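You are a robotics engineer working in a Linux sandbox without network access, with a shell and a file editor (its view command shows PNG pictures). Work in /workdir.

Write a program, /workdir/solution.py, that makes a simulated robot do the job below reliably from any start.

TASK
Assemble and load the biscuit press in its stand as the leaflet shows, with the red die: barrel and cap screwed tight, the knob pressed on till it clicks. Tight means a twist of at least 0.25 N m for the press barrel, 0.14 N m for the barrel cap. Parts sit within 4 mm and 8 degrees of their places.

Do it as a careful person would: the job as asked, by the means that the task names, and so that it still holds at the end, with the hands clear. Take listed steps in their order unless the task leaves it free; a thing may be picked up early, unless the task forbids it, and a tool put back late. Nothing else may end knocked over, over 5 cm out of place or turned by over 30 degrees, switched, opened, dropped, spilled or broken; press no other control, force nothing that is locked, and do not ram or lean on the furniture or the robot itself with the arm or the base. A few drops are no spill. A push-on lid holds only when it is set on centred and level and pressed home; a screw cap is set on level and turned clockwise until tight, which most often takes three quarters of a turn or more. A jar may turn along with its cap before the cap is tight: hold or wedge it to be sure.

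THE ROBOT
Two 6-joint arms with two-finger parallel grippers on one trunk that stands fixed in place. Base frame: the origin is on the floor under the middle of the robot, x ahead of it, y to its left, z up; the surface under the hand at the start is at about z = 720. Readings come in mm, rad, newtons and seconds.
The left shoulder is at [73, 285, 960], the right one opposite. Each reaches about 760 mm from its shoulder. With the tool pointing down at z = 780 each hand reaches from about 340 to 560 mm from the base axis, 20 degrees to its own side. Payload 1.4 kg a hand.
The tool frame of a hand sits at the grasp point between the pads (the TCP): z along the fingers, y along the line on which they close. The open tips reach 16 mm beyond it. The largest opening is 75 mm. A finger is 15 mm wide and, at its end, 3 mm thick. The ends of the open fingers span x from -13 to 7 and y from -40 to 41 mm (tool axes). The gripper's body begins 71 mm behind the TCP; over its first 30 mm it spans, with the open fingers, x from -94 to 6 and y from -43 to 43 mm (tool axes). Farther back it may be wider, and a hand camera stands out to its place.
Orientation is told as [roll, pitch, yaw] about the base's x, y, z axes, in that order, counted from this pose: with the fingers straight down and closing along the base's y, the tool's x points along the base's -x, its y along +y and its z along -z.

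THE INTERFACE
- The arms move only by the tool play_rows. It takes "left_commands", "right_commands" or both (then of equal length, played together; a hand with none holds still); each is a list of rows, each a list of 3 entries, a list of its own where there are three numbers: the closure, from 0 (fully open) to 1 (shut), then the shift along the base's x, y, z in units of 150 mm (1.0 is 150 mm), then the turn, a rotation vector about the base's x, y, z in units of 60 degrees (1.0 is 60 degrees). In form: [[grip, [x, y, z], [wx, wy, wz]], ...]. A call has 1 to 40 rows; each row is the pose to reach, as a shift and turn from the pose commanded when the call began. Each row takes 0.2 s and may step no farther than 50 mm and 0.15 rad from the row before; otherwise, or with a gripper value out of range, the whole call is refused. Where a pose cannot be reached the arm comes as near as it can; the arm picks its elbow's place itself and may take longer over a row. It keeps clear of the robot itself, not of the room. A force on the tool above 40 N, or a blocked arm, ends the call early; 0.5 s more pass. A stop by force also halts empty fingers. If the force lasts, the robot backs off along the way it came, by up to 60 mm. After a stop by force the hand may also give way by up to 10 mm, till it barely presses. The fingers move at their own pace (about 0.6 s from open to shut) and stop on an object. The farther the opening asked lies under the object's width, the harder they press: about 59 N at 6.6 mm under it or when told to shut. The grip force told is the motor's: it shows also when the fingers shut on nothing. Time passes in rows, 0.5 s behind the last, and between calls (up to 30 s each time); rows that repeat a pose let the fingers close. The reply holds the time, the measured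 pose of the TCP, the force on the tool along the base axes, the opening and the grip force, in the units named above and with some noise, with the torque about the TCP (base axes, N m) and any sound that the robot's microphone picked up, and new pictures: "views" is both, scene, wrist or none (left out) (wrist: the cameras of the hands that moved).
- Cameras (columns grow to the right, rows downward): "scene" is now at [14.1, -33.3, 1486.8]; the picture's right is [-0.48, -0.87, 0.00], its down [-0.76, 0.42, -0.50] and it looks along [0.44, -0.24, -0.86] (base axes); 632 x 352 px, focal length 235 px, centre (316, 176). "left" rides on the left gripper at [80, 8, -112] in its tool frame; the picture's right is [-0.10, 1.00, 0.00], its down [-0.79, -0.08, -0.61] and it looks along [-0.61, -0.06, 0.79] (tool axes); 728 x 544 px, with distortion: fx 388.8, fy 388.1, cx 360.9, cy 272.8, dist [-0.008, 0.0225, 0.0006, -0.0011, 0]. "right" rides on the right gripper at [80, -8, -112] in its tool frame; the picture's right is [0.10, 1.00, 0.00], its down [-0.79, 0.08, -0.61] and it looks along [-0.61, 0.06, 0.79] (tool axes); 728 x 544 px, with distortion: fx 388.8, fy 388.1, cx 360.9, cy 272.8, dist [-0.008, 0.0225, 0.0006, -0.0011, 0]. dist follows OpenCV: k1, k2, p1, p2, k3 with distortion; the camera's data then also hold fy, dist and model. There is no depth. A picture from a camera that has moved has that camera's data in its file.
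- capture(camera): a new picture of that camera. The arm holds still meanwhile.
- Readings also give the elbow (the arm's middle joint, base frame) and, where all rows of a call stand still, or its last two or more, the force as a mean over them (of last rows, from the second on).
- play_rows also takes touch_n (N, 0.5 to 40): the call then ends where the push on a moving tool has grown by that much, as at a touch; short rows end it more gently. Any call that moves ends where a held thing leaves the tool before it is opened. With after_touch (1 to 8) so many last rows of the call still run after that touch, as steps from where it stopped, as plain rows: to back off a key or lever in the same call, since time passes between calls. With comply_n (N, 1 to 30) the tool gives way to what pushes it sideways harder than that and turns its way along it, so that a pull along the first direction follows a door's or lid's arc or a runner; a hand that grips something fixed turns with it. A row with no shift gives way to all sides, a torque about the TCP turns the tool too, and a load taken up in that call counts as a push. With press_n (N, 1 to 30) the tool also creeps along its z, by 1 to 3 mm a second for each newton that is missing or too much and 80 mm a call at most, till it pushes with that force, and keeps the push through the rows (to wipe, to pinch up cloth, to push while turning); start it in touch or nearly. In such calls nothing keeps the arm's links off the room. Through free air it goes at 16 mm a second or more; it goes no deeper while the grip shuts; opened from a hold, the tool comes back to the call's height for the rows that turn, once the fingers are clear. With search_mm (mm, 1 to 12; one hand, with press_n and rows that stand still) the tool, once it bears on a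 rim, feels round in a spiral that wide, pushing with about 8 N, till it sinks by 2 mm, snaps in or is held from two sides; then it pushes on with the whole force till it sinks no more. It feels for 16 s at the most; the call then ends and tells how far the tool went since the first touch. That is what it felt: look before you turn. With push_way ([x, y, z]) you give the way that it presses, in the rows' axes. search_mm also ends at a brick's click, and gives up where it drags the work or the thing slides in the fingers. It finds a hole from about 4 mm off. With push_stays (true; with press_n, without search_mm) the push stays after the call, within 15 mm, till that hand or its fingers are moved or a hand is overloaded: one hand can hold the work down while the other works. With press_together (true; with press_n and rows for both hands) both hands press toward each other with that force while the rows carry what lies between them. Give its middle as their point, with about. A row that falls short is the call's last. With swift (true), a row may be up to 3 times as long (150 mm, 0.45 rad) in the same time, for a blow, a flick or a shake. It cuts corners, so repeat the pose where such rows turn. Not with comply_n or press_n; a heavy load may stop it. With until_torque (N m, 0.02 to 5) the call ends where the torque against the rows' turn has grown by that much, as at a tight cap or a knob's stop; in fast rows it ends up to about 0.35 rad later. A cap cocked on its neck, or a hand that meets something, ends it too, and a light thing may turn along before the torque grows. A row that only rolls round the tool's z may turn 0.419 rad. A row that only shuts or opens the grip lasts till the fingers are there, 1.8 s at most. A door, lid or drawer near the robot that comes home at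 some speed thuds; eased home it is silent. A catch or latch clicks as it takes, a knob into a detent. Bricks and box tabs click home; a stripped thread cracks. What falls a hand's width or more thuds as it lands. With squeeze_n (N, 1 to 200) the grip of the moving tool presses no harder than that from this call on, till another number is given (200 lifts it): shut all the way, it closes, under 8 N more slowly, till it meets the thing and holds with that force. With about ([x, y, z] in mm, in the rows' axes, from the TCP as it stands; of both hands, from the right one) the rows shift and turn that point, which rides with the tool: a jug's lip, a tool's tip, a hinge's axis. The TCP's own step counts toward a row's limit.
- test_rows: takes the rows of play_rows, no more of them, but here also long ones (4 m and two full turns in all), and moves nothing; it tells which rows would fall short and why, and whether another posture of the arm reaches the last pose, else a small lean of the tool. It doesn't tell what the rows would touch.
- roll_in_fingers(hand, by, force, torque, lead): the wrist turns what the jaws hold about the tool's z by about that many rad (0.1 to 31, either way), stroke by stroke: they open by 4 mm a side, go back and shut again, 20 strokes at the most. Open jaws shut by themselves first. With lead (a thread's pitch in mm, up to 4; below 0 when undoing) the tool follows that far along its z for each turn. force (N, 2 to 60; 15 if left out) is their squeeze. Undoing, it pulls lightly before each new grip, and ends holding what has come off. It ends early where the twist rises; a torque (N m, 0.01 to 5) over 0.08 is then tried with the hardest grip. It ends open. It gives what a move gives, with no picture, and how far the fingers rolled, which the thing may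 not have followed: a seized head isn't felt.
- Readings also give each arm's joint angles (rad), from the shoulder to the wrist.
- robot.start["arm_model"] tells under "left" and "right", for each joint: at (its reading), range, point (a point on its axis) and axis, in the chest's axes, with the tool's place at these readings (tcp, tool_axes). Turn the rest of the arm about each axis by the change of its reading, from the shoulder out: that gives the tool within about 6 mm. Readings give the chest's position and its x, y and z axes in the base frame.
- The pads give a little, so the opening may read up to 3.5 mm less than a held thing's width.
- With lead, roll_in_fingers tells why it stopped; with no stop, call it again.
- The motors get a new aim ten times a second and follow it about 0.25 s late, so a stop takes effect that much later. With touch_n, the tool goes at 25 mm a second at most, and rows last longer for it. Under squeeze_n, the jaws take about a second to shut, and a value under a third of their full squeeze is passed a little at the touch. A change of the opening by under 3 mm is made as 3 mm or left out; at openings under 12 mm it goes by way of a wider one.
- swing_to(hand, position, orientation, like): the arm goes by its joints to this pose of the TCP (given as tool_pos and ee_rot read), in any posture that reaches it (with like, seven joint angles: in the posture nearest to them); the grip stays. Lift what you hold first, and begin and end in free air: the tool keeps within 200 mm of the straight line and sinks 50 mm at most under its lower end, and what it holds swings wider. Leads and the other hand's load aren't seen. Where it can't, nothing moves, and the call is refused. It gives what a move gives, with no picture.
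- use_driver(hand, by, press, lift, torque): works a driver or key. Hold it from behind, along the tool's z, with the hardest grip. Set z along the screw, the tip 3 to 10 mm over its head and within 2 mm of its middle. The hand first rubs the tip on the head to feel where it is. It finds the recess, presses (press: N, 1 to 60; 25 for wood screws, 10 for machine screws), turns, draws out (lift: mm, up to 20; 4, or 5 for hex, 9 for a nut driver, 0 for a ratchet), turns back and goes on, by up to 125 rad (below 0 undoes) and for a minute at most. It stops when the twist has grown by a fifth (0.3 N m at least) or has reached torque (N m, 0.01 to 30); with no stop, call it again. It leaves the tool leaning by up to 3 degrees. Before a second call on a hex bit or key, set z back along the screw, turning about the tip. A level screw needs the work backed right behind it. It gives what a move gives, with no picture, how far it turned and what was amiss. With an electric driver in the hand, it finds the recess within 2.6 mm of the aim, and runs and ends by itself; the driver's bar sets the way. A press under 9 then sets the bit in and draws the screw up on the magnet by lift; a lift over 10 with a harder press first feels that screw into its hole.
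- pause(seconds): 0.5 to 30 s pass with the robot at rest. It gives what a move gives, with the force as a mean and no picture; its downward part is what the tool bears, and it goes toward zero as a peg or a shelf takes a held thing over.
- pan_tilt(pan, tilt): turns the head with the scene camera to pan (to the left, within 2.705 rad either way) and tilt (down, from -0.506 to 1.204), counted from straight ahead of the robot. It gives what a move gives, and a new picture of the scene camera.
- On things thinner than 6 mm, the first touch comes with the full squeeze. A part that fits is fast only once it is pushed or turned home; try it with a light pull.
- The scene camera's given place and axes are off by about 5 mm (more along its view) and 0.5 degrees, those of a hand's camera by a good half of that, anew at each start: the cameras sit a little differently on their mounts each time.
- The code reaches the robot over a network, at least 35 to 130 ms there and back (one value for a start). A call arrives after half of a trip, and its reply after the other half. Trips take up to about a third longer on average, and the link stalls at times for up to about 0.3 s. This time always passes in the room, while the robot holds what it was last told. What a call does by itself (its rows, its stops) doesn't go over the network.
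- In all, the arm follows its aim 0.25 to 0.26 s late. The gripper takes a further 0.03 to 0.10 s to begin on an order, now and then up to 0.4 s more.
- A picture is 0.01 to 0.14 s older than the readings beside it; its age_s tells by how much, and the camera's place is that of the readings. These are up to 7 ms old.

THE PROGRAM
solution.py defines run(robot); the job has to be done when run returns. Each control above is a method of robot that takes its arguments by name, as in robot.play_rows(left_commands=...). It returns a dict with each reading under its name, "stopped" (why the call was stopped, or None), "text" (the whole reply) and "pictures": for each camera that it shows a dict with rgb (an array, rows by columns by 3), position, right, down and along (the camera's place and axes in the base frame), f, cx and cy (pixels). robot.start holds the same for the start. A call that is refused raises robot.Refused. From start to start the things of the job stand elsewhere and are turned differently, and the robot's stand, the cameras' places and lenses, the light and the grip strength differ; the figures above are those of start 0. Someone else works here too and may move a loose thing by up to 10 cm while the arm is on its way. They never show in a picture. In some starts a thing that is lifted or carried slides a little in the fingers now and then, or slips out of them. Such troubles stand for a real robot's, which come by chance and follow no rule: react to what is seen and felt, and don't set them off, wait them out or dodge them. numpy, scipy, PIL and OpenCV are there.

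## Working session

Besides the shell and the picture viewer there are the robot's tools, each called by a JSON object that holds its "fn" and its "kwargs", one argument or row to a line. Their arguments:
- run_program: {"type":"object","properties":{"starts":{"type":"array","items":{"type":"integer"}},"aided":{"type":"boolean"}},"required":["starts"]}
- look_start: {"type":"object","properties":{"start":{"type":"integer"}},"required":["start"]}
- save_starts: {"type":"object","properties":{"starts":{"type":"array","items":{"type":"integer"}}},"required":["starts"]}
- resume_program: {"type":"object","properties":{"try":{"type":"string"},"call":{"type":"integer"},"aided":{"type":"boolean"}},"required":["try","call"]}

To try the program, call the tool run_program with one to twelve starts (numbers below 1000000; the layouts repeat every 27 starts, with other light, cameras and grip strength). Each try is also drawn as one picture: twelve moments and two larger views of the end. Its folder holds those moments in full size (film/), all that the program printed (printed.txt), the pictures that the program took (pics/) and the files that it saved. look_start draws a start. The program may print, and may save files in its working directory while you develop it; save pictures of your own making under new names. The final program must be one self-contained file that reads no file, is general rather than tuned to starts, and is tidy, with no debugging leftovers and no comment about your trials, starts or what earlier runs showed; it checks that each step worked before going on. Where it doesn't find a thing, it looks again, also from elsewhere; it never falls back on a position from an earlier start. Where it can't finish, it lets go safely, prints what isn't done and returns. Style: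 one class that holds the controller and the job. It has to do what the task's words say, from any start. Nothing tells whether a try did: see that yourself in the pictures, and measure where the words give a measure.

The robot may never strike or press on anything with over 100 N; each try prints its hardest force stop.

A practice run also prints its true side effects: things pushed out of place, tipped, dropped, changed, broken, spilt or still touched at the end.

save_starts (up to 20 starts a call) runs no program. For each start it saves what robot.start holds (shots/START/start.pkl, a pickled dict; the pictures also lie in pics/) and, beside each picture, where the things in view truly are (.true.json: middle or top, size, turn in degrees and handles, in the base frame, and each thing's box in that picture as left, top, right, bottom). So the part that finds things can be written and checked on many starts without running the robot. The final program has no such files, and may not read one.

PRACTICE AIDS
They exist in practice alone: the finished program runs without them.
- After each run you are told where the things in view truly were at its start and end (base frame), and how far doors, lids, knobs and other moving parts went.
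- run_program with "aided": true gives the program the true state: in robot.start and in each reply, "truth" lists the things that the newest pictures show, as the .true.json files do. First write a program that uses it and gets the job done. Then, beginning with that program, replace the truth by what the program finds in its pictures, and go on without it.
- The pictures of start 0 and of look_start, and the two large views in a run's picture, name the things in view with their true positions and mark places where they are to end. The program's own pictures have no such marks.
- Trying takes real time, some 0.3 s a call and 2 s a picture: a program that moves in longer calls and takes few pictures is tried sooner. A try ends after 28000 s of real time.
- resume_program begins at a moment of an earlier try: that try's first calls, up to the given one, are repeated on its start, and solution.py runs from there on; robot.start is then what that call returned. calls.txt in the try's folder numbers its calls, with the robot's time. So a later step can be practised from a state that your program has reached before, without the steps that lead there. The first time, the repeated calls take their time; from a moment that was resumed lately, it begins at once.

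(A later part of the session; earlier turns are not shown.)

```bash
cd /workdir; cat dev/src/1_geometry.py dev/src/2_models.py
```

```text
"""Assemble and load the biscuit press: ring, red die, barrel, dough, plunger, cap, knob.

Every picture is matched against edge models of the parts. One Kalman filter holds the poses
of the parts together with the errors of both arms and of the cameras, so the robot calibrates
itself while it works. Grasps and paths are planned against the filter's world. Lengths are in
mm, angles in rad; a pose is a 4 x 4 matrix, and most helpers also take stacks of poses.
"""
from contextlib import suppress
from functools import cache
from itertools import product
from types import SimpleNamespace as Record

import cv2
import numpy as np
from numpy.linalg import inv, norm, solve
from scipy.spatial import ConvexHull
from scipy.spatial.transform import Rotation

cv2.setNumThreads(1)

DEG = np.pi / 180
X, Y, Z = np.eye(3)
CHANCE = np.random.default_rng(0)


# ---------------------------------------------------------------- poses

def pose(shift=(0, 0, 0), turn=(0, 0, 0)):
    """The pose with this shift and rotation vector."""
    shift, turn = np.broadcast_arrays(np.asarray(shift, float), np.asarray(turn, float))
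    out = np.zeros(shift.shape[:-1] + (4, 4))
    matrices = Rotation.from_rotvec(turn.reshape(-1, 3).copy()).as_matrix()
    out[..., :3, :3] = matrices.reshape(shift.shape + (3,))
    out[..., :3, 3] = shift
    out[..., 3, 3] = 1
    return out


def spin(axis, angle):
    return pose(turn=np.multiply.outer(angle, axis))


def slide(axis, length):
    return pose(np.multiply.outer(length, axis))


def nudge(step):
    """The pose of a six-vector: shift, then rotation vector."""
    return pose(step[..., :3], step[..., 3:])


def twist(frame):
    """The six-vector of a pose; undoes nudge."""
    return np.concatenate([frame[..., :3, 3], Rotation.from_matrix(frame[..., :3, :3]).as_rotvec()], -1)


def carry(frame, points):
    """Points of a frame, expressed in its parent."""
    return points @ frame[..., :3, :3].swapaxes(-1, -2) + frame[..., None, :3, 3]


def adjoint(frame):
    """Matrix that expresses a small motion of a frame in its parent's coordinates."""
    out = np.zeros((6, 6))
    out[:3, :3] = out[3:, 3:] = frame[:3, :3]
    out[:3, 3:] = np.cross(frame[:3, 3], frame[:3, :3].T).T
    return out


def spread(shift, turn):
    """Covariance of a pose from standard deviations in mm and degrees."""
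    return np.diag(np.r_[np.ones(3) * shift, np.ones(3) * turn * DEG] ** 2)


def lean(frame):
    """Angle between a frame's z axis and the vertical."""
    return np.arccos(np.clip(frame[..., 2, 2], -1, 1))


def level(frame, height):
    """The upright pose at this height that is nearest to a pose."""
    return pose((*frame[:2, 3], height), Z * np.arctan2(frame[1, 0], frame[0, 0]))


def pose_gap(first, second):
    """How far poses differ in mm, with a degree counting for about as much as a mm."""
    return norm((first - second)[..., :3, :] * (42, 42, 42, 1), axis=(-2, -1))


def bearing(frame):
    """How far a frame is turned clockwise about the z axis, from -1 rad on."""
    return (np.arctan2(frame[0, 1], frame[0, 0]) + 1) % (2 * np.pi) - 1


def in_steps(start, tools):
    """The poses of a path, with more put in wherever a step would be too long for one row."""
    path = [start]
    for tool in tools:
        move = twist(inv(path[-1]) @ tool)
        count = int(max(norm(move[:3]) / 46, norm(move[3:]) / 0.145)) + 1
        path.extend(path[-1] @ nudge(np.outer(np.arange(1, count + 1) / count, move)))
    return np.array(path[1:])


# ---------------------------------------------------------------- arms

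SIDE = {"left": 1, "right": -1}
FINGERS_DOWN = spin(Y, np.pi)
JOINT_OFFSETS = [(0, 0, 0), (20, 0, 0), (0, 0, 264), (245, 0, 60), (0, 0, -74), (0, 0, 0)]
JOINT_AXES = np.array([Z, Y, Y, Y, X, Z])
JOINT_ZEROS = np.array([0, 0, -np.pi / 2, -np.pi / 2, 0, 0])
JOINT_MIN = np.array([-2.0, -1.535, 0.35, -1.535, -1.535, -2.059])
JOINT_MAX = np.array([2.0, 2.059, 3.054, 1.535, 1.535, 2.059])
JOINT_FLEX = np.array([0, 0.04, 0.02, 0.45, 1.0, 0]) * DEG     # per N m of load
JOINT_GIVE = 1 / np.array([80, 80, 80, 10, 10, 10])             # of the motors, per N m
JOINT_FRICTION = np.array([0.17, 0.42, 0.28, 0.33, 0.22, 0.19]) * DEG     # how far a joint trails its aim
SHOULDER_PLAY = 0.12 * DEG
TOOL = pose((-44, 0, -166.3)) @ FINGERS_DOWN
LINK_MASSES = [(1, (0, 0, 132), 1.5), (2, (122, 0, 30), 1.0), (3, (0, 0, -37), 0.8),
               (5, (0, 0, -41), 0.7), (5, (-124, 0, -55), 0.1)]    # joint, centre, kg


def shoulder(hand):
    return np.array([60, 300.0 * SIDE[hand], 960])


def joint_frames(hand, joints, errors=None):
    """Poses of the six joints after their turns; errors are extra poses ahead of each joint."""
    frame, frames = pose(shoulder(hand)), []
    for j in range(6):
        frame = frame @ pose(JOINT_OFFSETS[j])
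        if errors is not None:
            frame = frame @ errors[j]
        frame = frame @ spin(JOINT_AXES[j], joints[..., j] + JOINT_ZEROS[j])
        frames.append(frame)
    return frames


def forward(hand, joints):
    """Tool pose of the ideal arm, as the robot reads and is commanded."""
    return joint_frames(hand, joints)[-1] @ TOOL


def backward(hand, tool):
    """Joint angles of the ideal arm for a tool pose; out of reach, the elbow leaves its range."""
    flange = tool @ inv(TOOL)
    wrist = flange[..., :3, 3] - shoulder(hand)
    swing = np.arctan2(wrist[..., 1], wrist[..., 0])
    rest = spin(Z, -swing) @ flange
    pitch = np.arctan2(rest[..., 0, 2], rest[..., 2, 2])
    out = np.hypot(wrist[..., 0], wrist[..., 1]) - 20 + 74 * np.sin(pitch)
    up = wrist[..., 2] + 74 * np.cos(pitch)
    upper, fore = 264, np.hypot(245, 60)
    bend = np.arccos(np.clip((out**2 + up**2 - upper**2 - fore**2) / (2 * upper * fore), -1, 1))
    lift = np.arctan2(out, up) - np.arctan2(fore * np.sin(bend), upper + fore * np.cos(bend))
    elbow = bend + np.arctan2(60, 245)
    return np.stack([swing, lift, elbow, pitch + np.pi - lift - elbow,
                     np.arcsin(np.clip(-rest[..., 1, 2], -1, 1)),
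                     np.arctan2(rest[..., 1, 0], rest[..., 1, 1])], -1)


def joint_room(joints):
    """Angle left to the nearest joint limit."""
    return np.minimum(joints - JOINT_MIN, JOINT_MAX - joints).min(-1)


def stretch(joints):
    """From 0 to 1 as the elbow straightens; near full reach the readings are far less true."""
    return np.clip((0.95 - joints[..., 2]) / 0.6, 0, 1)


def jacobian(hand, joints, point):
    """Per joint: how its turn moves a point of the tool (m) and turns the tool."""
    frames = np.array(joint_frames(hand, joints))
    axes = (frames[:, :3, :3] @ JOINT_AXES[:, :, None])[:, :, 0]
    return np.c_[np.cross(axes, point - frames[:, :3, 3]) / 1000, axes]


def sag(hand, joints):
    """How far the arm's own weight bends each joint beyond its reading."""
    frames, torque = joint_frames(hand, joints), np.zeros(np.shape(joints))
    for link, centre, mass in LINK_MASSES:
        centre = frames[link][..., :3, :] @ (*centre, 1)
        for j in range(1, link + 1):
            arm, axis = centre - frames[j][..., :3, 3], frames[j][..., :3, :3] @ JOINT_AXES[j]
            torque[..., j] += 9.81e-3 * mass * (arm[..., 0] * axis[..., 1] - arm[..., 1] * axis[..., 0])
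    return torque * JOINT_FLEX


def finger_hulls(width):
    """Corner points of the convex pieces of the gripper, in the tool frame."""
    tip = [(5.5, 0, 16), (5.9, 2.6, 16.3), (-8.2, 0, 15), (-8.2, 2.6, 15)]
    middle = [(6, 0, -11.5), (6.1, 7.4, -11.5), (-31, 0, -11.5), (-31, 4, -11.5)]
    root = [(6.4, 0, -50), (6.4, 23.2, -50), (-64, 0, -50), (-64, 20, -50)]
    plate = list(product((-94, 9), (-3, 25), (-72, -60)))
    pieces = [(np.array(piece, float) + (0, width / 2, 0)) * (1, side, 1)
              for piece in (tip + middle, middle + root, root + plate) for side in (1, -1)]
    return pieces + [np.array(list(product((-94, 9), (-44, 44), (-101, -60))), float)]


def hand_balls(width):
    """Balls (x, y, z, radius) that fill the gripper, its camera and the wrist."""
    finger = [(3.7, 1.5, 14.5, 1.7), (-1.5, 1.5, 14.2, 1.7), (-6.6, 1.5, 13.5, 1.7)]
    for z, thick, back in ((8, 4, -14), (0, 5.4, -21), (-11, 7.4, -31), (-23, 12, -41),
                           (-36, 17, -52), (-52, 23, -68)):
        finger += [(x, thick / 2, z, thick / 2) for x in np.linspace(6 - thick / 2, back + thick / 2, 4)]
    finger += [(x, y, -68, 7) for x in np.linspace(-88, 3, 6) for y in (2, 18)]
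    finger = np.array(finger) + (0, width / 2, 0, 0)
    body = [(x, y, -80, 16) for x in np.linspace(-80, -8, 4) for y in (-29, 0, 29)]
    body += [(-44, 0, -120, 42), (-44, 0, -166, 42), (20, 0, -119, 15), (50, 0, -119, 15)]
    body += [(85, y, -118.5, 17) for y in (-8, 8)]
    return np.vstack([finger, finger * (1, -1, 1, 1), body])


def forearm(frames):
    """Centres of balls along the forearm, and in the motor that stands out from the wrist."""
    elbow, wrist = frames[2][..., None, :3, 3], frames[3][..., None, :3, 3]
    motor = carry(frames[3], np.array([[68.0, 0, -74]]))
    return np.concatenate([wrist + np.linspace(0, 1, 5)[:, None] * (elbow - wrist), motor], -2)


def other_hand(hand):
    return "left" if hand == "right" else "right"


def between(route, *counts):
    """Postures along the legs of a route, so many on each leg."""
    counts = np.broadcast_to(counts, len(route) - 1)
    return np.vstack([np.linspace(a, b, n, endpoint=False) for a, b, n in zip(route, route[1:], counts)] + [route[-1]])


# ---------------------------------------------------------------- models

BOARD_TOP, TABLE_TOP = 730.0, 720.0
BOARD_HALF, STAND_HALF = np.array([(360.0, 140.0), (75.0, 55.0)])


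def outline(corners, z):
    """The sides of a level polygon as line segments."""
    return [((*a, z), (*b, z)) for a, b in zip(corners, np.roll(corners, -1, 0))]


def rectangle(x0, x1, y0, y1):
    return [(x0, y0), (x1, y0), (x1, y1), (x0, y1)]


def prism(corners, z0, z1):
    return [(*corner, z) for corner in corners for z in (z0, z1)]


def rings(*circles, count=8):
    """Points on level circles (radius, z) round the z axis."""
    angles = np.arange(count) * 2 * np.pi / count
    return np.vstack([np.c_[r * np.cos(angles), r * np.sin(angles), np.full(count, z)] for r, z in circles])


def along(lines, step):
    """Points and tangents spaced along line segments."""
    points, tangents = [np.zeros((0, 3))], [np.zeros((0, 3))]
    for a, b in np.array(lines, float):
        count = max(1, int(norm(b - a) / step))
        points.append(a + np.outer((np.arange(count) + 0.5) / count, b - a))
        tangents.append(np.tile((b - a) / norm(b - a), (count, 1)))
    return np.vstack(points), np.vstack(tangents)


def model(circles=(), lines=(), walls=(), tubes=(), hulls=(), tints=(), step=2.0, rests=(0,), side=90, lookalikes=()):
    """A thing in its own frame (z up from its foot).

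    circles (r, z), lines (a, b) and the sides of walls (r, z0, z1) show as edges in a picture;
    tubes (inner r, outer r, z0, z1) and convex hulls are its solid; tints pair a colour with
    points that show it. Its axis may lean by any of its rests (degrees, the usual one first), and
    leans by side when it lies. Moved by one of its lookalikes, it shows nearly the same edges.
    """
    points, tangents = along(lines, step)
    for r, z in circles:
        circle = rings((r, z), count=int(2 * np.pi * r / step))
        points, tangents = np.vstack([points, circle]), np.vstack([tangents, np.cross(Z, circle) / r])
    skin = [rings((r, z0), (r, (z0 + z1) / 2), (r, z1), count=12) for _, r, z0, z1 in tubes]
    skin = np.vstack(skin + [np.array(hull, float) for hull in hulls] or [points])
    planes = [np.unique(ConvexHull(hull).equations.round(5), axis=0) for hull in hulls]
    centre = (skin.min(0) + skin.max(0)) / 2
    return Record(points=points, tangents=tangents, walls=walls, tubes=tubes, planes=planes, tints=tints,
                  skin=skin, centre=centre, size=norm(skin - centre, axis=1).max(), rests=rests, side=side,
                  lookalikes=np.reshape(lookalikes, (-1, 4, 4)))


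def board_model():
    top = rectangle(-359.6, 359.6, -139.6, 139.6)
    inner, outer = (along(outline(rectangle(-360 - d, 360 + d, -140 - d, 140 + d), 0), 50)[0] for d in (-14, 12))
    return model(lines=outline(top, -0.9), hulls=[prism(top, -10, -0.9)], step=6,
                 tints=[("pale", inner), ("dim", outer)])


def stand_model():
    base = rectangle(-74.15, 74.15, -54.4, 54.4)
    block = np.array([(47.8, 4.9), (47.8, 33.7), (10, 33.7), (34.6, 4.9)])
    blocks = [block * signs for signs in product((1, -1), repeat=2)]
    lines = outline(base, 0.5) + outline(base, 15.5)
    lines += [side for corners in blocks for z in (16.55, 28) for side in outline(corners, z)]
    return model(lines=lines, hulls=[prism(base, 0, 15.5)] + [prism(b, 16.55, 28) for b in blocks], step=3,
                 tints=[("dim", np.array(list(product((-65, -30, 30, 65), (-45, -18, 18, 45), (15,)))))])


def ring_model():
    wings = [rectangle(side * 28.5, side * 43.6, -3.7, 3.7) for side in (1, -1)]
    lines = [side for wing in wings for z in (0.3, 15.8) for side in outline(wing, z)[:3]]
    lines += [((*corner, 0.3), (*corner, 15.8)) for wing in wings for corner in wing[1:3]]
    return model(circles=[(28.62, 24.3), (26.33, 24.3), (28.7, 0.3), (18, 5), (25.4, 5)], lines=2 * lines,
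                 walls=[(29, 1, 23)], tubes=[(26.3, 28.6, 0.3, 24.3), (18, 28, 0.3, 5)],
                 hulls=[prism(wing, 0.3, 15.8) for wing in wings],
                 tints=[("steel", rings((27, 12), (20, 3)))], rests=(0, 90, 180),
                 lookalikes=spin(Z, np.arange(15, 180, 15) * DEG))


def die_model(colour):
    return model(circles=[(23.93, 7.9), (23.68, 0.75)], walls=[(24, 2, 6)], tubes=[(0, 23.7, 0, 7.9)],
                 tints=[(colour, rings((20, 6), (4, 8)))])


MODELS = {
    "board": board_model(),
    "stand": stand_model(),
    "green die": die_model("green"),
    "yellow die": die_model("yellow"),
    "die": die_model("red"),
    "knob": model(circles=[(17.5, 25.8), (17.7, 16.2), (11.7, 12), (11.5, 0.3)], walls=[(17.8, 17, 24), (11.7, 1, 12)],
                  tubes=[(0, 17.5, 16.2, 25.8), (0, 14, 14, 16.2), (0, 11.5, 0, 14), (0, 10, 25.8, 28.5)],
                  tints=[("red", rings((14, 21), (7, 8)))], rests=(0, 70, 90, 180), side=70),
    "dough": model(circles=[(18.6, 69.6), (19.4, 1.2)], walls=[(20, 3, 67)], tubes=[(0, 18.6, 0, 69.6), (0, 19.9, 4, 66)],
                   tints=[("yellow", rings((14, 8), (14, 35), (12, 67), count=6))], rests=(0, 90)),
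    "cap": model(circles=[(28.9, 18.7), (28.7, 0.2), (6.9, 19)], walls=[(28.9, 2, 17)],
                 tubes=[(0, 28.7, 0.2, 18.7)], tints=[("dark", rings((24, 5), (20, 15)))], rests=(0, 90, 180)),
    "barrel": model(circles=[(24.47, 0), (24.47, 99.7), (21.5, 0), (21.5, 99.7), (26.8, 44.9), (26.8, 74.9)],
                    walls=[(24.6, 3, 43), (24.6, 77, 97), (27, 47, 73)],
                    tubes=[(21.5, 24.47, 0, 99.7), (21.5, 26.8, 44.9, 74.9)],
                    tints=[("dark", rings((27, 53), (27, 61), (27, 69), count=18)[np.arange(54) % 18 < 2])], rests=(90, 0, 180),
                    lookalikes=pose(np.outer((100, 120), Z), np.pi * X)),
    "ring": ring_model(),
    "plunger": model(circles=[(20.26, 12.1), (20.5, 0.3), (3, 66.3)], walls=[(20.7, 1, 11), (4.9, 14, 62)],
                     tubes=[(0, 20.26, 0.3, 12.1), (0, 4.9, 12.1, 63), (0, 3, 63, 66.3)],
                     tints=[("steel", rings((16, 8), (1, 45)))], rests=(0, 106), side=106),
}

# The counters behind and to the right of the work table, and what stands on them, in the board's frame.
SURROUNDINGS = model(hulls=[prism(rectangle(-900, 900, 235, 900), -300, 145),
                            prism(rectangle(-900, 900, 285, 900), 0, 420),
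                            prism(rectangle(397, 900, -120, 900), 100, 145),
                            prism(rectangle(410, 900, -120, 900), -300, 145),
                            prism(rectangle(460, 900, -120, 900), 0, 220)])

# The robot's own table and, round the z axis, the foot of an arm.
TRUNK = model(hulls=[prism(rectangle(-200, 165, -445, 445), 760, 866)])
ARM_FOOT = model(tubes=[(0, 62, -100, 52)], circles=[(62, 0)])


def squeezed(shape, axis, width):
    """A soft, round shape that is pressed to this width along an axis of its frame."""
    factor = width / (2 * shape.walls[0][0])
    press = np.eye(3) - (1 - factor) * np.outer(axis, axis)
    return Record(**{**vars(shape), "points": shape.points @ press, "tangents": shape.tangents @ press,
                     "walls": np.array(shape.walls) * (factor, 1, 1),
                     "tubes": np.array(shape.tubes) * (1, factor, 1, 1)})


def finger_model(width):
    """The fingers' edges as their own camera sees them."""
    chains = np.array([[(5.9, 2.6, 16.3), (6.1, 7.4, -11.5), (6.35, 23.2, -50)],
                       [(5, 0, 15.9), (-8.2, 0, 14.8), (-44, 1.6, -28.4)]]) + (0, width / 2, 0)
    return model(lines=[chain[i:i + 2] * (1, side, 1) for chain in chains for i in (0, 1) for side in (1, -1)])


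@cache
def hand_model(width):
    """The solid of a gripper with its wrist and its camera, in the tool frame."""
    wrist, camera = product((-86, -2), (-42, 42), (-208, -101)), product((-2, 101), (-22, 22), (-135, -101))
    return model(hulls=finger_hulls(width) + [list(wrist), list(camera)])


def distance(shape, points):
    """Lower bound of the distance from points (in the shape's frame) to its solid; negative inside."""
    out = np.full(points.shape[:-1], np.inf)
    radius, z = np.hypot(points[..., 0], points[..., 1]), points[..., 2]
    for _, outer, z0, z1 in shape.tubes:
        out = np.minimum(out, np.maximum(radius - outer, np.maximum(z0 - z, z - z1)))
    for planes in shape.planes:
        out = np.minimum(out, (points @ planes[:, :3].T + planes[:, 3]).max(-1))
    return out


def eased(gap, bonus):
    """A gap that counts as wider by up to the bonus, as long as it is a gap."""
    return gap + np.clip(1.5 * gap, 0, bonus)


def hidden(shape, points, eye, skin=0.25):
    """Which of the points the shape hides from the eye; all in the shape's frame."""
    rays, out = eye - points, np.zeros(len(points), bool)
    a = (rays[:, :2] ** 2).sum(1) + 1e-12
    b, c = (points[:, :2] * rays[:, :2]).sum(1), (points[:, :2] ** 2).sum(1)
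    with np.errstate(all="ignore"):
        for inner, outer, z0, z1 in shape.tubes:
            ends = (np.array([[z0 + skin], [z1 - skin]]) - points[:, 2]) / rays[:, 2]
            first, last = np.maximum(ends.min(0), 0), np.minimum(ends.max(0), 1)
            t = np.array([first, last, np.clip(-b / a, first, last)])
            radius = np.sqrt(a * t * t + 2 * b * t + c)
            out |= (first < last) & (radius[2] < outer - skin) & (radius.max(0) > inner + skin * (inner > 0))
        for planes in shape.planes:
            rate = rays @ planes[:, :3].T
            t = -(points @ planes[:, :3].T + planes[:, 3] + skin) / rate
            out |= np.where(rate < 0, t, 0).max(1).clip(0) < np.where(rate >= 0, t, 1).min(1).clip(None, 1)
    return out
```

```bash
cd /workdir; cat dev/src/6_motion.py dev/src/7_planning.py dev/src/9_run.py
```

```text
    # ------------------------------------------------------------ moving

    def clearance(self, hand, joints, width, beside, ignore=()):
        """For each posture: the least gap between the hand, its load and its forearm, and anything else.

        beside gives the posture and the opening of the other hand.
        """
        _, frames, tools = self.true_arm(hand, joints)
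        _, far_frames, far_tool = self.true_arm(other_hand(hand), beside[0])
        balls, load = hand_balls(width), self.held(hand)
        if load and load not in ignore:
            skin = carry(self.frames[load], MODELS[load].skin)
            balls = np.vstack([balls, np.c_[skin, np.zeros(len(skin))]])
        points = np.concatenate([carry(tools, balls[:, :3]), forearm(frames)], 1)
        radii = np.r_[balls[:, 3], np.full(points.shape[1] - len(balls), 40)]
        gaps = eased((points[..., 2] - radii).min(1) - TABLE_TOP, FLOOR_BONUS)
        apart = norm(points[:, radii > 10, None] - forearm(far_frames), axis=-1).min(2) - radii[radii > 10]
        gaps = np.minimum(gaps, apart.min(1) - 60)
        solids = [(MODELS[name], self.world(name), FLOOR_BONUS if name == "board" else self.slack)
                  for name in self.things() if name not in ignore and self.parents[name] not in SIDE]
        solids.append((hand_model(round(beside[1])), far_tool, 0))
        if "board" in self.frames:
            room = self.home.board if self.home else self.world("board")
            solids.append((SURROUNDINGS, room, FLOOR_BONUS + self.slack))
        for shape, frame, bonus in solids:
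            near = norm(tools[:, :3, 3] - frame[:3, 3], axis=1) < shape.size + 330
            local = carry(inv(frame), points[near])
            gaps[near] = np.minimum(gaps[near], eased((distance(shape, local) - radii).min(1), bonus))
        near = points[..., 0].min(1) < 250
        read = carry(forward(hand, joints[near]), balls[:, :3])
        own = np.minimum(distance(TRUNK, read), distance(ARM_FOOT, read - shoulder(hand)))
        gaps[near] = np.minimum(gaps[near], (own - balls[:, 3]).min(1))
        return gaps

    def strain(self, hand, tools, width, wanted, ignore=(), beside=None):
        """Cost of tool poses: it grows near joint limits and obstacles, and is infinite beyond them.

        Poses near those that have been tried cost more. A loaded hand has less choice and may go closer.
        """
        beside = beside or (backward(other_hand(hand), parking(other_hand(hand))), 75)
        flat = tools.reshape(-1, 4, 4)
        cost = np.full(len(flat), np.inf)
        near = np.flatnonzero(joint_room(backward(hand, flat)) > -0.15)
        if len(near):
            joints, strict = self.aim(hand, flat[near]), 0.3 if self.held(hand) else 1.0
            room, gaps = joint_room(joints), self.clearance(hand, joints, width, beside, ignore)
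            soft = ramp(room, 0.25, 0.03) + 2 * ramp(gaps, wanted, wanted / 4) + 14 * stretch(joints)
            soft += 3 * (room < 0.03) + 3 * (gaps < wanted / 4)
            soft += sum(1.5 * ramp(pose_gap(flat[near], tool), 45, 10) for tool in self.tried)
            cost[near] = np.where((room > strict * 0.03) & (gaps > strict * wanted / 4), soft, np.inf)
        return cost.reshape(tools.shape[:-2])

    def rows(self, hand, tools):
        """Commanded poses in the form that the robot takes."""
        start, closure = self.command[hand], float(np.clip(1 - self.opening[hand] / 75, 0, 1))
        shifts, turns = (tools - start)[:, :3, 3] / 150, twist(tools @ inv(start))[:, 3:] / (60 * DEG)
        return {hand + "_commands": [[closure, shift, turn] for shift, turn in zip(shifts.tolist(), turns.tolist())]}

    def send(self, hand, tools, **options):
        """Play commanded poses. Falling short, or a stop that is no twist, raises InterruptedError."""
        tools = in_steps(self.command[hand], tools)
        for first in range(0, len(tools), 40):
            chunk = tools[first:first + 40]
            reply = self.note(self.robot.play_rows(**self.rows(hand, chunk), **options))
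            self.command[hand] = chunk[-1]
            trouble = reply["stopped"] or next((key for key in reply if "out of reach" in key), None)
            if trouble:
                self.command[hand] = self.reading(hand)
                self.adrift.add(hand)
                if "until_torque" not in options or "torque" not in trouble:
                    self.tried.append(self.world(hand))
                    self.setbacks += 1
                    raise InterruptedError(trouble)
                break
        return reply

    def follow(self, hand, route, pace=1.0):
        """Move through postures, easing in and out."""
        dense = between(route, 30)
        steps = twist(inv(forward(hand, dense[:-1])) @ forward(hand, dense[1:]))
        lengths = np.maximum(norm(steps[:, :3], axis=1) / 42, norm(steps[:, 3:], axis=1) / 0.135) / pace
        clock = np.r_[0, np.cumsum(lengths)]
        phase = np.linspace(0, 1, int(1.5 * clock[-1]) + 3)[1:]
        times = clock[-1] * phase**2 * (3 - 2 * phase)
        self.send(hand, forward(hand, np.stack([np.interp(times, clock, column) for column in dense.T], -1)))

    def raised(self, hand, joints, lift):
        """A posture that holds the tool higher, leaning it outward as far as the reach requires."""
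        tool = forward(hand, joints)
        sideways = np.cross(spin(Z, joints[0])[:3, 0], Z)
        tools = pose(tool[:3, 3] + lift * Z) @ spin(sideways, np.arange(0, 41, 5) * DEG) @ pose(-tool[:3, 3]) @ tool
        options = backward(hand, tools)
        fine = joint_room(options) > min(0.02, joint_room(joints) - 0.001)
        return options[fine.argmax()] if fine.any() else joints

    def lift(self, hand, height):
        """Raise the tool straight up."""
        if height > 0:
            start = backward(hand, self.command[hand])
            self.follow(hand, np.array([start, self.raised(hand, start, height)]), 0.4)

    def travel(self, hand, goal):
        """Go to a tool pose by the lowest route that stays clear of everything."""
        self.frames[hand, "jitter"] = pose()
        start, end = backward(hand, self.command[hand]), self.aim(hand, goal)
        rise = forward(hand, end)[2, 3] - self.command[hand][2, 3]
        width = max(self.reply[hand + "_gripper_width"], self.opening[hand])
        beside = self.joints[other_hand(hand)], self.reply[other_hand(hand) + "_gripper_width"]
        routes = []
        for lift, even in product((0, 15, 35, 60, 100, 150, 210), (0, 1)):
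            route = np.array([start, self.raised(hand, start, lift + even * max(rise, 0)),
                              self.raised(hand, end, lift + even * max(-rise, 0)), end])
            path = between(route, 6, 30, 6)
            gaps, spots = self.clearance(hand, path, width, beside), forward(hand, path)[:, :3, 3]
            allowed = [gaps[i] - 2 + 0.15 * norm(spots - spots[i], axis=1) for i in (0, -1)]
            routes.append(((np.minimum(np.minimum(*allowed), 25) - gaps).max(), route))
            if routes[-1][0] <= 0:
                break
        self.follow(hand, min(routes, key=lambda pair: pair[0])[1], 0.7 if self.held(hand) else 1.0)
        if hand in self.adrift:
            self.pin(hand)

    def pin(self, hand):
        """In free air, give the hand's pose outright, so that the commanded pose is known exactly."""
        tool = self.command[hand]
        angles = Rotation.from_matrix((tool @ FINGERS_DOWN)[:3, :3]).as_euler("xyz")
        try:
            self.note(self.robot.swing_to(hand=hand, position=tool[:3, 3].tolist(), orientation=angles.tolist(),
                                          like=self.reply[hand + "_joint angles"]))
            self.adrift.discard(hand)
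        except self.robot.Refused:
            pass

    def steer(self, hand, tools, **options):
        """Move the real tool from the first of these poses through the rest, leading each joint by its friction."""
        joints = self.aim(hand, tools)
        lead = JOINT_FRICTION * np.clip(np.diff(joints, axis=0) / (0.12 * DEG), -1, 1)
        return self.send(hand, forward(hand, joints[1:] + lead + self.droop[hand]), **options)

    def glide(self, hand, goal, step=8.0, **options):
        """Move the tool straight to a pose."""
        start = self.world(hand)
        move = twist(inv(start) @ goal)
        count = int(max(norm(move[:3]) / step, norm(move[3:]) / 0.08)) + 1
        self.steer(hand, start @ nudge(np.outer(np.arange(count + 1) / count, move)), **options)

    def settle(self, hand, goal, point, tolerance, tries=4):
        """Bring a point of the tool to rest where the goal pose has it, shaking off the joints' friction."""
        joints = self.aim(hand, goal)
        for _ in range(tries):
            self.send(hand, forward(hand, joints + self.droop[hand] + np.outer(SHAKE_FADE, SHAKE)))
            self.play[hand] *= 0.5
            self.droop[hand] = np.clip(self.droop[hand] + 0.6 * (joints - self.joints[hand]), -1.3 * DEG, 1.3 * DEG)
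            miss = (carry(self.world(hand), point[None]) - carry(goal, point[None]))[0]
            if norm(miss * (1, 1, 0.4)) < tolerance:
                return

    def bear(self, hand, goal=None, force=0.0, torque=0.0):
        """Press down (N) and twist clockwise (N m) at the pads, at a pose or wherever they are.

        The soft joints do so when their aim lies beyond them. False if the robot would not take that aim.
        """
        joints = self.joints[hand] if goal is None else self.aim(hand, goal)
        torques = jacobian(hand, joints, carry(forward(hand, joints), PAD[None])[0]) @ np.r_[-force * Z, -torque * Z]
        give = JOINT_GIVE if goal is None else JOINT_GIVE + JOINT_FLEX
        route = [backward(hand, self.command[hand]), joints + self.droop[hand] + torques * give]
        tools = forward(hand, between(route, 4)[[1, 2, 3, 4, 4, 4]])
        feasible = force < 5 or "short" not in self.robot.test_rows(**self.rows(hand, tools))["text"]
        if feasible:
            self.send(hand, tools)
        return feasible

    def plough(self, hand, tool, way, length):
        """Drive the fingertips this far from a pose against a resistance; gives how far they got.

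        Each joint is led by the sum of its lags, which keeps the soft arm on its line.
        """
        lead, done = np.zeros(6), 0.0
        for _ in range(80):
            joints = self.aim(hand, slide(way, done + 8) @ tool)
            self.send(hand, forward(hand, joints + lead)[None])
            lead += 0.6 * (joints - self.joints[hand])
            gone = carry(self.world(hand), TIP[None])[0] - carry(tool, TIP[None])[0]
            done = gone @ way
            if done > length or gone[2] > 5:
                break
        return done

    def grip(self, hand, opening, **options):
        self.opening[hand] = opening
        self.send(hand, self.command[hand][None], **options)

    def park(self, hand):
        if hand != self.bracing and norm((self.world(hand) - parking(hand))[:3, 3]) > 40:
            self.travel(hand, parking(hand))

    # ------------------------------------------------------------ planning

    def seat(self, name, height):
        """An upright pose on the axis of a part's base, once that is in the stand, at this height over its foot."""
        frame, base = self.world("stand"), JOB[name].base
        foot = self.world(base) if self.due(name) else self.seat(base, JOB[base].seat)
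        frame[:3, 3] = carry(foot, height * Z[None])[0]
        return frame

    def collar(self):
        """An upright pose where the plunger's rod leaves the cap."""
        return self.seat("knob", self.height("cap") + 2 * MODELS["cap"].centre[2] - self.height("plunger"))

    def due(self, name):
        """Whether the base of a part is in the stand."""
        return "stand" in (JOB[name].base, self.parents.get(JOB[name].base))

    def pick_costs(self, hand, name, frame, holds, ignore=()):
        """Cost of each of these grasps of a part at this pose, and of its approach."""
        tools, opening = frame @ holds, open_width(name)
        steep = lean(tools @ FINGERS_DOWN) < 80 * DEG
        cost = np.full(steep.shape, np.inf)
        cost[steep] = self.strain(hand, tools[steep], opening, 16, ignore)
        fine = np.isfinite(cost)
        cost[fine] += 0.5 * self.strain(hand, tools[fine] @ slide(Z, -BACK_OFF), opening, 16, ignore)
        overhang = norm((carry(tools, PAD[None]) - carry(frame, MODELS[name].centre[None]))[..., 0, :2], axis=-1)
        return cost + 1.5 * lean(tools @ FINGERS_DOWN) + 3 * abs(tools[..., 2, 1]) + overhang / JOB[name].squeeze

    def seat_costs(self, hand, name, holds, brace=None):
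        """Cost of fitting a part with these tool poses in its frame, while the other hand is parked or braces."""
        part, cost, beside, width = JOB[name], 0.0, None, open_width(name)
        if brace:
            cost, width = brace.cost, part.width + 2 if name == "knob" else width
            beside = self.aim(other_hand(hand), self.collar() @ brace.hold), min(brace.opening, JOB["plunger"].width)
        for height in (part.release + 8, part.entries[0] + HOVER):
            cost = cost + self.strain(hand, self.seat(name, height) @ holds, width, 16, [name], beside) / 2
        # A camera that sees an opening edge-on cannot tell where along its view it lies.
        eyes = (holds @ self.frames[hand, "camera"])[..., :3, 3]
        cost = cost + 4 * ramp(eyes[..., 2] / norm(eyes, axis=-1), 0.45, 0)
        heading = np.arctan2(*(self.seat(name, 0)[:3, 3] - shoulder(hand))[1::-1])
        return cost + 0.3 * ((self.seat(name, 0) @ holds)[..., :3, 0] @ spin(Z, heading)[:3, 0] + 1)

    def top_costs(self, hand, name, brace):
        """Cost of each grasp from above of a part that is in the press."""
        return self.seat_costs(hand, name, grasps(name)[:len(TOP_TILTS)], brace) + 1.5 * abs(TOP_TILTS - 0.15)[:, None]

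    def finish_costs(self, hand, name):
        """For each grasp: the least cost of fitting the part when it is held so."""
        cost = np.full(grasps(name).shape[:2], np.inf)
        cost[:len(TOP_TILTS)] = np.min([self.top_costs(hand, name, brace) for brace in self.braces(hand, name)], 0)
        if name == "ring":
            return np.minimum(cost, np.roll(cost, len(GRASP_TURNS) // 2, 1))
        return np.broadcast_to(cost.min(1, keepdims=True), cost.shape)

    def free_spots(self, name):
        """Places of the board, in its frame, where a part can be put down between the others."""
        spots = grid(np.arange(-300, 301, 30.0), np.arange(-90, 91, 30.0), [10])
        points = carry(self.world("board"), spots)
        gaps = np.min([distance(MODELS[other], carry(inv(self.world(other)), points))
                       for other in self.things() if other not in (name, "board")]
                      + [norm(points - place, axis=1) - 50 for place in self.blocked], 0)
        order = np.argsort(norm(points[:, :2] - (370, 0.5 * self.world("stand")[1, 3]), axis=1) - 2 * gaps.clip(0, 80))
        spots, chosen = spots[order][gaps[order] > MODELS[name].size * 0.6 + 22] * (1, 1, 0), []
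        while len(spots) and len(chosen) < 14:
            chosen.append(spots[0])
            spots = spots[norm(spots - spots[0], axis=1) > 50]
        return chosen

    def rest_poses(self, name):
        """World poses at which a part can be put down: upright, then on its side if it is not upright now."""
        shape, spots = MODELS[name], self.free_spots(name)
        yaws = (0, 60, 120) if name == "ring" else (0,)
        poses = [pose(spot, Z * yaw * DEG) for spot, yaw in product(spots, yaws)]
        for spot, yaw in product(spots[:5], range(0, 360, 45)) if self.world(name)[2, 2] < 0.5 else ():
            turn = spin(Z, yaw * DEG) @ spin(Y, -shape.side * DEG) @ pose(-shape.centre)
            poses.append(pose(spot - carry(turn, shape.skin)[:, 2].min() * Z) @ turn)
        return [self.world("board") @ frame for frame in poses if not precarious(name, frame)]

    def routes(self, name, finish):
        """Ways to go on with a part in hand, as (places to put it down, costs per hand and grasp)."""
        ways = [([], finish)]
        if self.due(name):
            yield ways[0]
        for spot in self.rest_poses(name):
            there = {hand: self.pick_costs(hand, name, spot, grasps(name), [name]) for hand in SIDE}
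            upright = spot[2, 2] > 0.9
            onward = min((there[hand] + costs[hand]).min() for hand in SIDE for _, costs in ways[:1 if upright else None])
            if upright and name != "ring":
                there = {hand: cost.min(1, keepdims=True) for hand, cost in there.items()}
            way = [spot], {hand: cost + onward + RELAY_COST * (1 if upright else 1.6) for hand, cost in there.items()}
            ways += [way] * int(upright)
            yield way

    def usual_plans(self, name, frames):
        """Plans with the usual grasps of a part at one of these poses, until no better one can follow."""
        finish = {hand: self.finish_costs(hand, name) for hand in SIDE}
        picks = [(hand, frame, self.pick_costs(hand, name, frame, grasps(name))) for hand in SIDE for frame in frames]
        floor = min(cost.min() for *_, cost in picks) + min(cost.min() for cost in finish.values()) + RELAY_COST
        for spots, onward in self.routes(name, finish):
            plans = [cheapest(hand, frame, grasps(name), cost + onward[hand], spots) for hand, frame, cost in picks]
            yield from plans
            if min(plan.cost for plan in plans) <= floor:
                return

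    def makeshift_plans(self, name, frames):
        """Plans that fetch a part nearer with a grasp that is a little off the usual ones."""
        usual, spots = grasps(name).reshape(-1, 4, 4), self.rest_poses(name)
        for hand, frame, _ in product(SIDE, frames, range(30)):
            offsets = CHANCE.uniform(-1, 1, (5000, 6))
            holds = CHANCE.choice(usual, len(offsets)) @ pose(PAD) @ nudge(offsets * LEEWAY) @ pose(-PAD)
            cost = self.pick_costs(hand, name, frame, holds) + (offsets**2).sum(1) + 2 * RELAY_COST
            yield cheapest(hand, frame, holds, cost, spots)

    def plan(self, name):
        """Choose the hand and the grasp, and where to put the part down if no grasp serves at once."""
        frames = [self.world(name)] + [self.world(name) @ pose(2 * MODELS[name].centre, np.pi * X)] * (name in DROPPED)
        if name != "ring":
            frames = [frame @ spin(Z, np.arctan2(frame[2, 1], frame[2, 0])) for frame in frames]
        for self.slack in (0.0, 4.0):
            best = min(self.usual_plans(name, frames), key=lambda plan: plan.cost, default=Record(cost=np.inf))
            if np.isfinite(best.cost):
                break
        if best.cost > AWKWARD:
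            best = min(best, *self.makeshift_plans(name, frames), key=lambda plan: plan.cost)
        return best

    def plan_stroke(self, name):
        """The hand, and its poses in the frame of a screwed part, for the best clockwise stroke."""
        holds = spin(Z, -STROKE_STEP * np.arange(72)) @ grasps(name)[:len(TOP_TILTS), :1]
        options = []
        for hand in SIDE:
            cost = sum(self.strain(hand, self.seat(name, height) @ holds, open_width(name), 16, [name]) / 2
                       for height in (JOB[name].seat, JOB[name].rest + 10))
            gain = 4.5 - cost - 2.5 * abs(TOP_TILTS - 0.15)[:, None]
            totals = np.cumsum([np.roll(gain, -i, 1) for i in range(40)], 0)
            count, row, first = np.unravel_index(totals.argmax(), totals.shape)
            options.append((totals.max(), hand, np.roll(holds[row], -first, 0)[:count + 1]))
        _, hand, stroke = max(options, key=lambda option: option[0])
        if len(stroke) < 4:
            raise RuntimeError(f"there is no room to turn the {name}")
        return hand, stroke

    def plan_shift(self, name):
        """The hand and the grasp that slide the plunger by this part, and the other hand's brace."""
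        options = [(self.top_costs(hand, name, brace), hand, brace) for hand in SIDE for brace in self.braces(hand, name)]
        cost, hand, brace = min(options, key=lambda option: option[0].min())
        if not np.isfinite(cost.min()):
            raise RuntimeError("the plunger is out of reach")
        return hand, grasps(name)[np.unravel_index(cost.argmin(), cost.shape)], brace

    def plan_push(self, wanted):
        """The hand, the way and the pose just before the stand's base that push it about in the wanted direction."""
        headings, tilts, rolls = grid(GRASP_TURNS, np.array([10, 15, 20, 30]) * DEG, GRASP_TURNS).T
        leaning = spin(Z, headings) @ spin(Y, -tilts) @ spin(Z, rolls) @ FINGERS_DOWN @ pose(-TIP)
        stand, options = self.world("stand"), []
        for axis, hand in product(stand[:3, :2].T, SIDE):
            way = axis * np.sign(axis @ wanted) + wanted
            way /= norm(way)
            edge = 1 / (abs(way @ stand[:3, :2]) / STAND_HALF).max()
            tools = pose(stand[:3, 3] + 8 * Z - (edge + RUN_UP) * way) @ leaning[leaning[:, :3, 2] @ way > 0.1]
            stages = (slide(Z, BACK_OFF), []), (pose(), ["stand"]), (slide(way, LONGEST_PUSH), ["stand", *JOB])
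            cost = sum(self.strain(hand, shift @ tools, 0, 16, ignore) for shift, ignore in stages)
            cost += 3 * abs(tools[:, 2, 0]) - 2 * tools[:, :3, 2] @ way - 20 * way @ wanted
            options.append((cost.min(), hand, way, tools[cost.argmin()]))
        cost, *plan = min(options, key=lambda option: option[0])
        if not np.isfinite(cost):
            raise RuntimeError("the stand cannot be moved")
        return plan

    def braces(self, hand, name):
        """The other hand's best ways to lie on the cap from the side, for the steps that need it.

        Its shut fingertips hold the press down while the plunger is raised; for the knob it pinches the rod.
        """
        if name not in ("plunger", "knob") or self.parents.get("cap") != "stand" or self.clicked:
            return [None]
        short, opening, force = (0, open_width("plunger"), 1.5) if name == "knob" else (22, 0, 6.0)
        tilted, other = spin(Y, -BRACE_TILTS) @ FINGERS_DOWN @ pose(-BRACE_PAD), other_hand(hand)
        drops = -carry(tilted, np.insert(TIP_CORNERS + PAD[::2], 1, 0, 1))[..., 2].min(1)
        holds = (spin(Z, GRASP_TURNS) @ (pose(np.outer(drops, Z) - short * X) @ tilted)[:, None]).reshape(-1, 4, 4)
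        tools = self.collar() @ holds
        cost = sum(self.strain(other, tools @ slide(Z, -back), opening, 16, JOB) for back in (0, BACK_OFF))
        cost += 0.4 * abs(backward(other, tools)[:, 4]) + 8 * (lean(holds) - np.pi / 2)
        # A hand that presses hard is aimed well below the knob and back toward its own shoulder.
        outward = (self.collar()[:3, 3] - shoulder(hand))[:2]
        cost += 3 * ramp(tools[:, :2, 2] @ outward / norm(outward), 0.2, 0.8)
        return [Record(cost=cost[i], hold=holds[i], opening=opening, force=force) for i in np.argsort(cost)[:8]]


def run(robot):
    BiscuitPress(robot).run()
```

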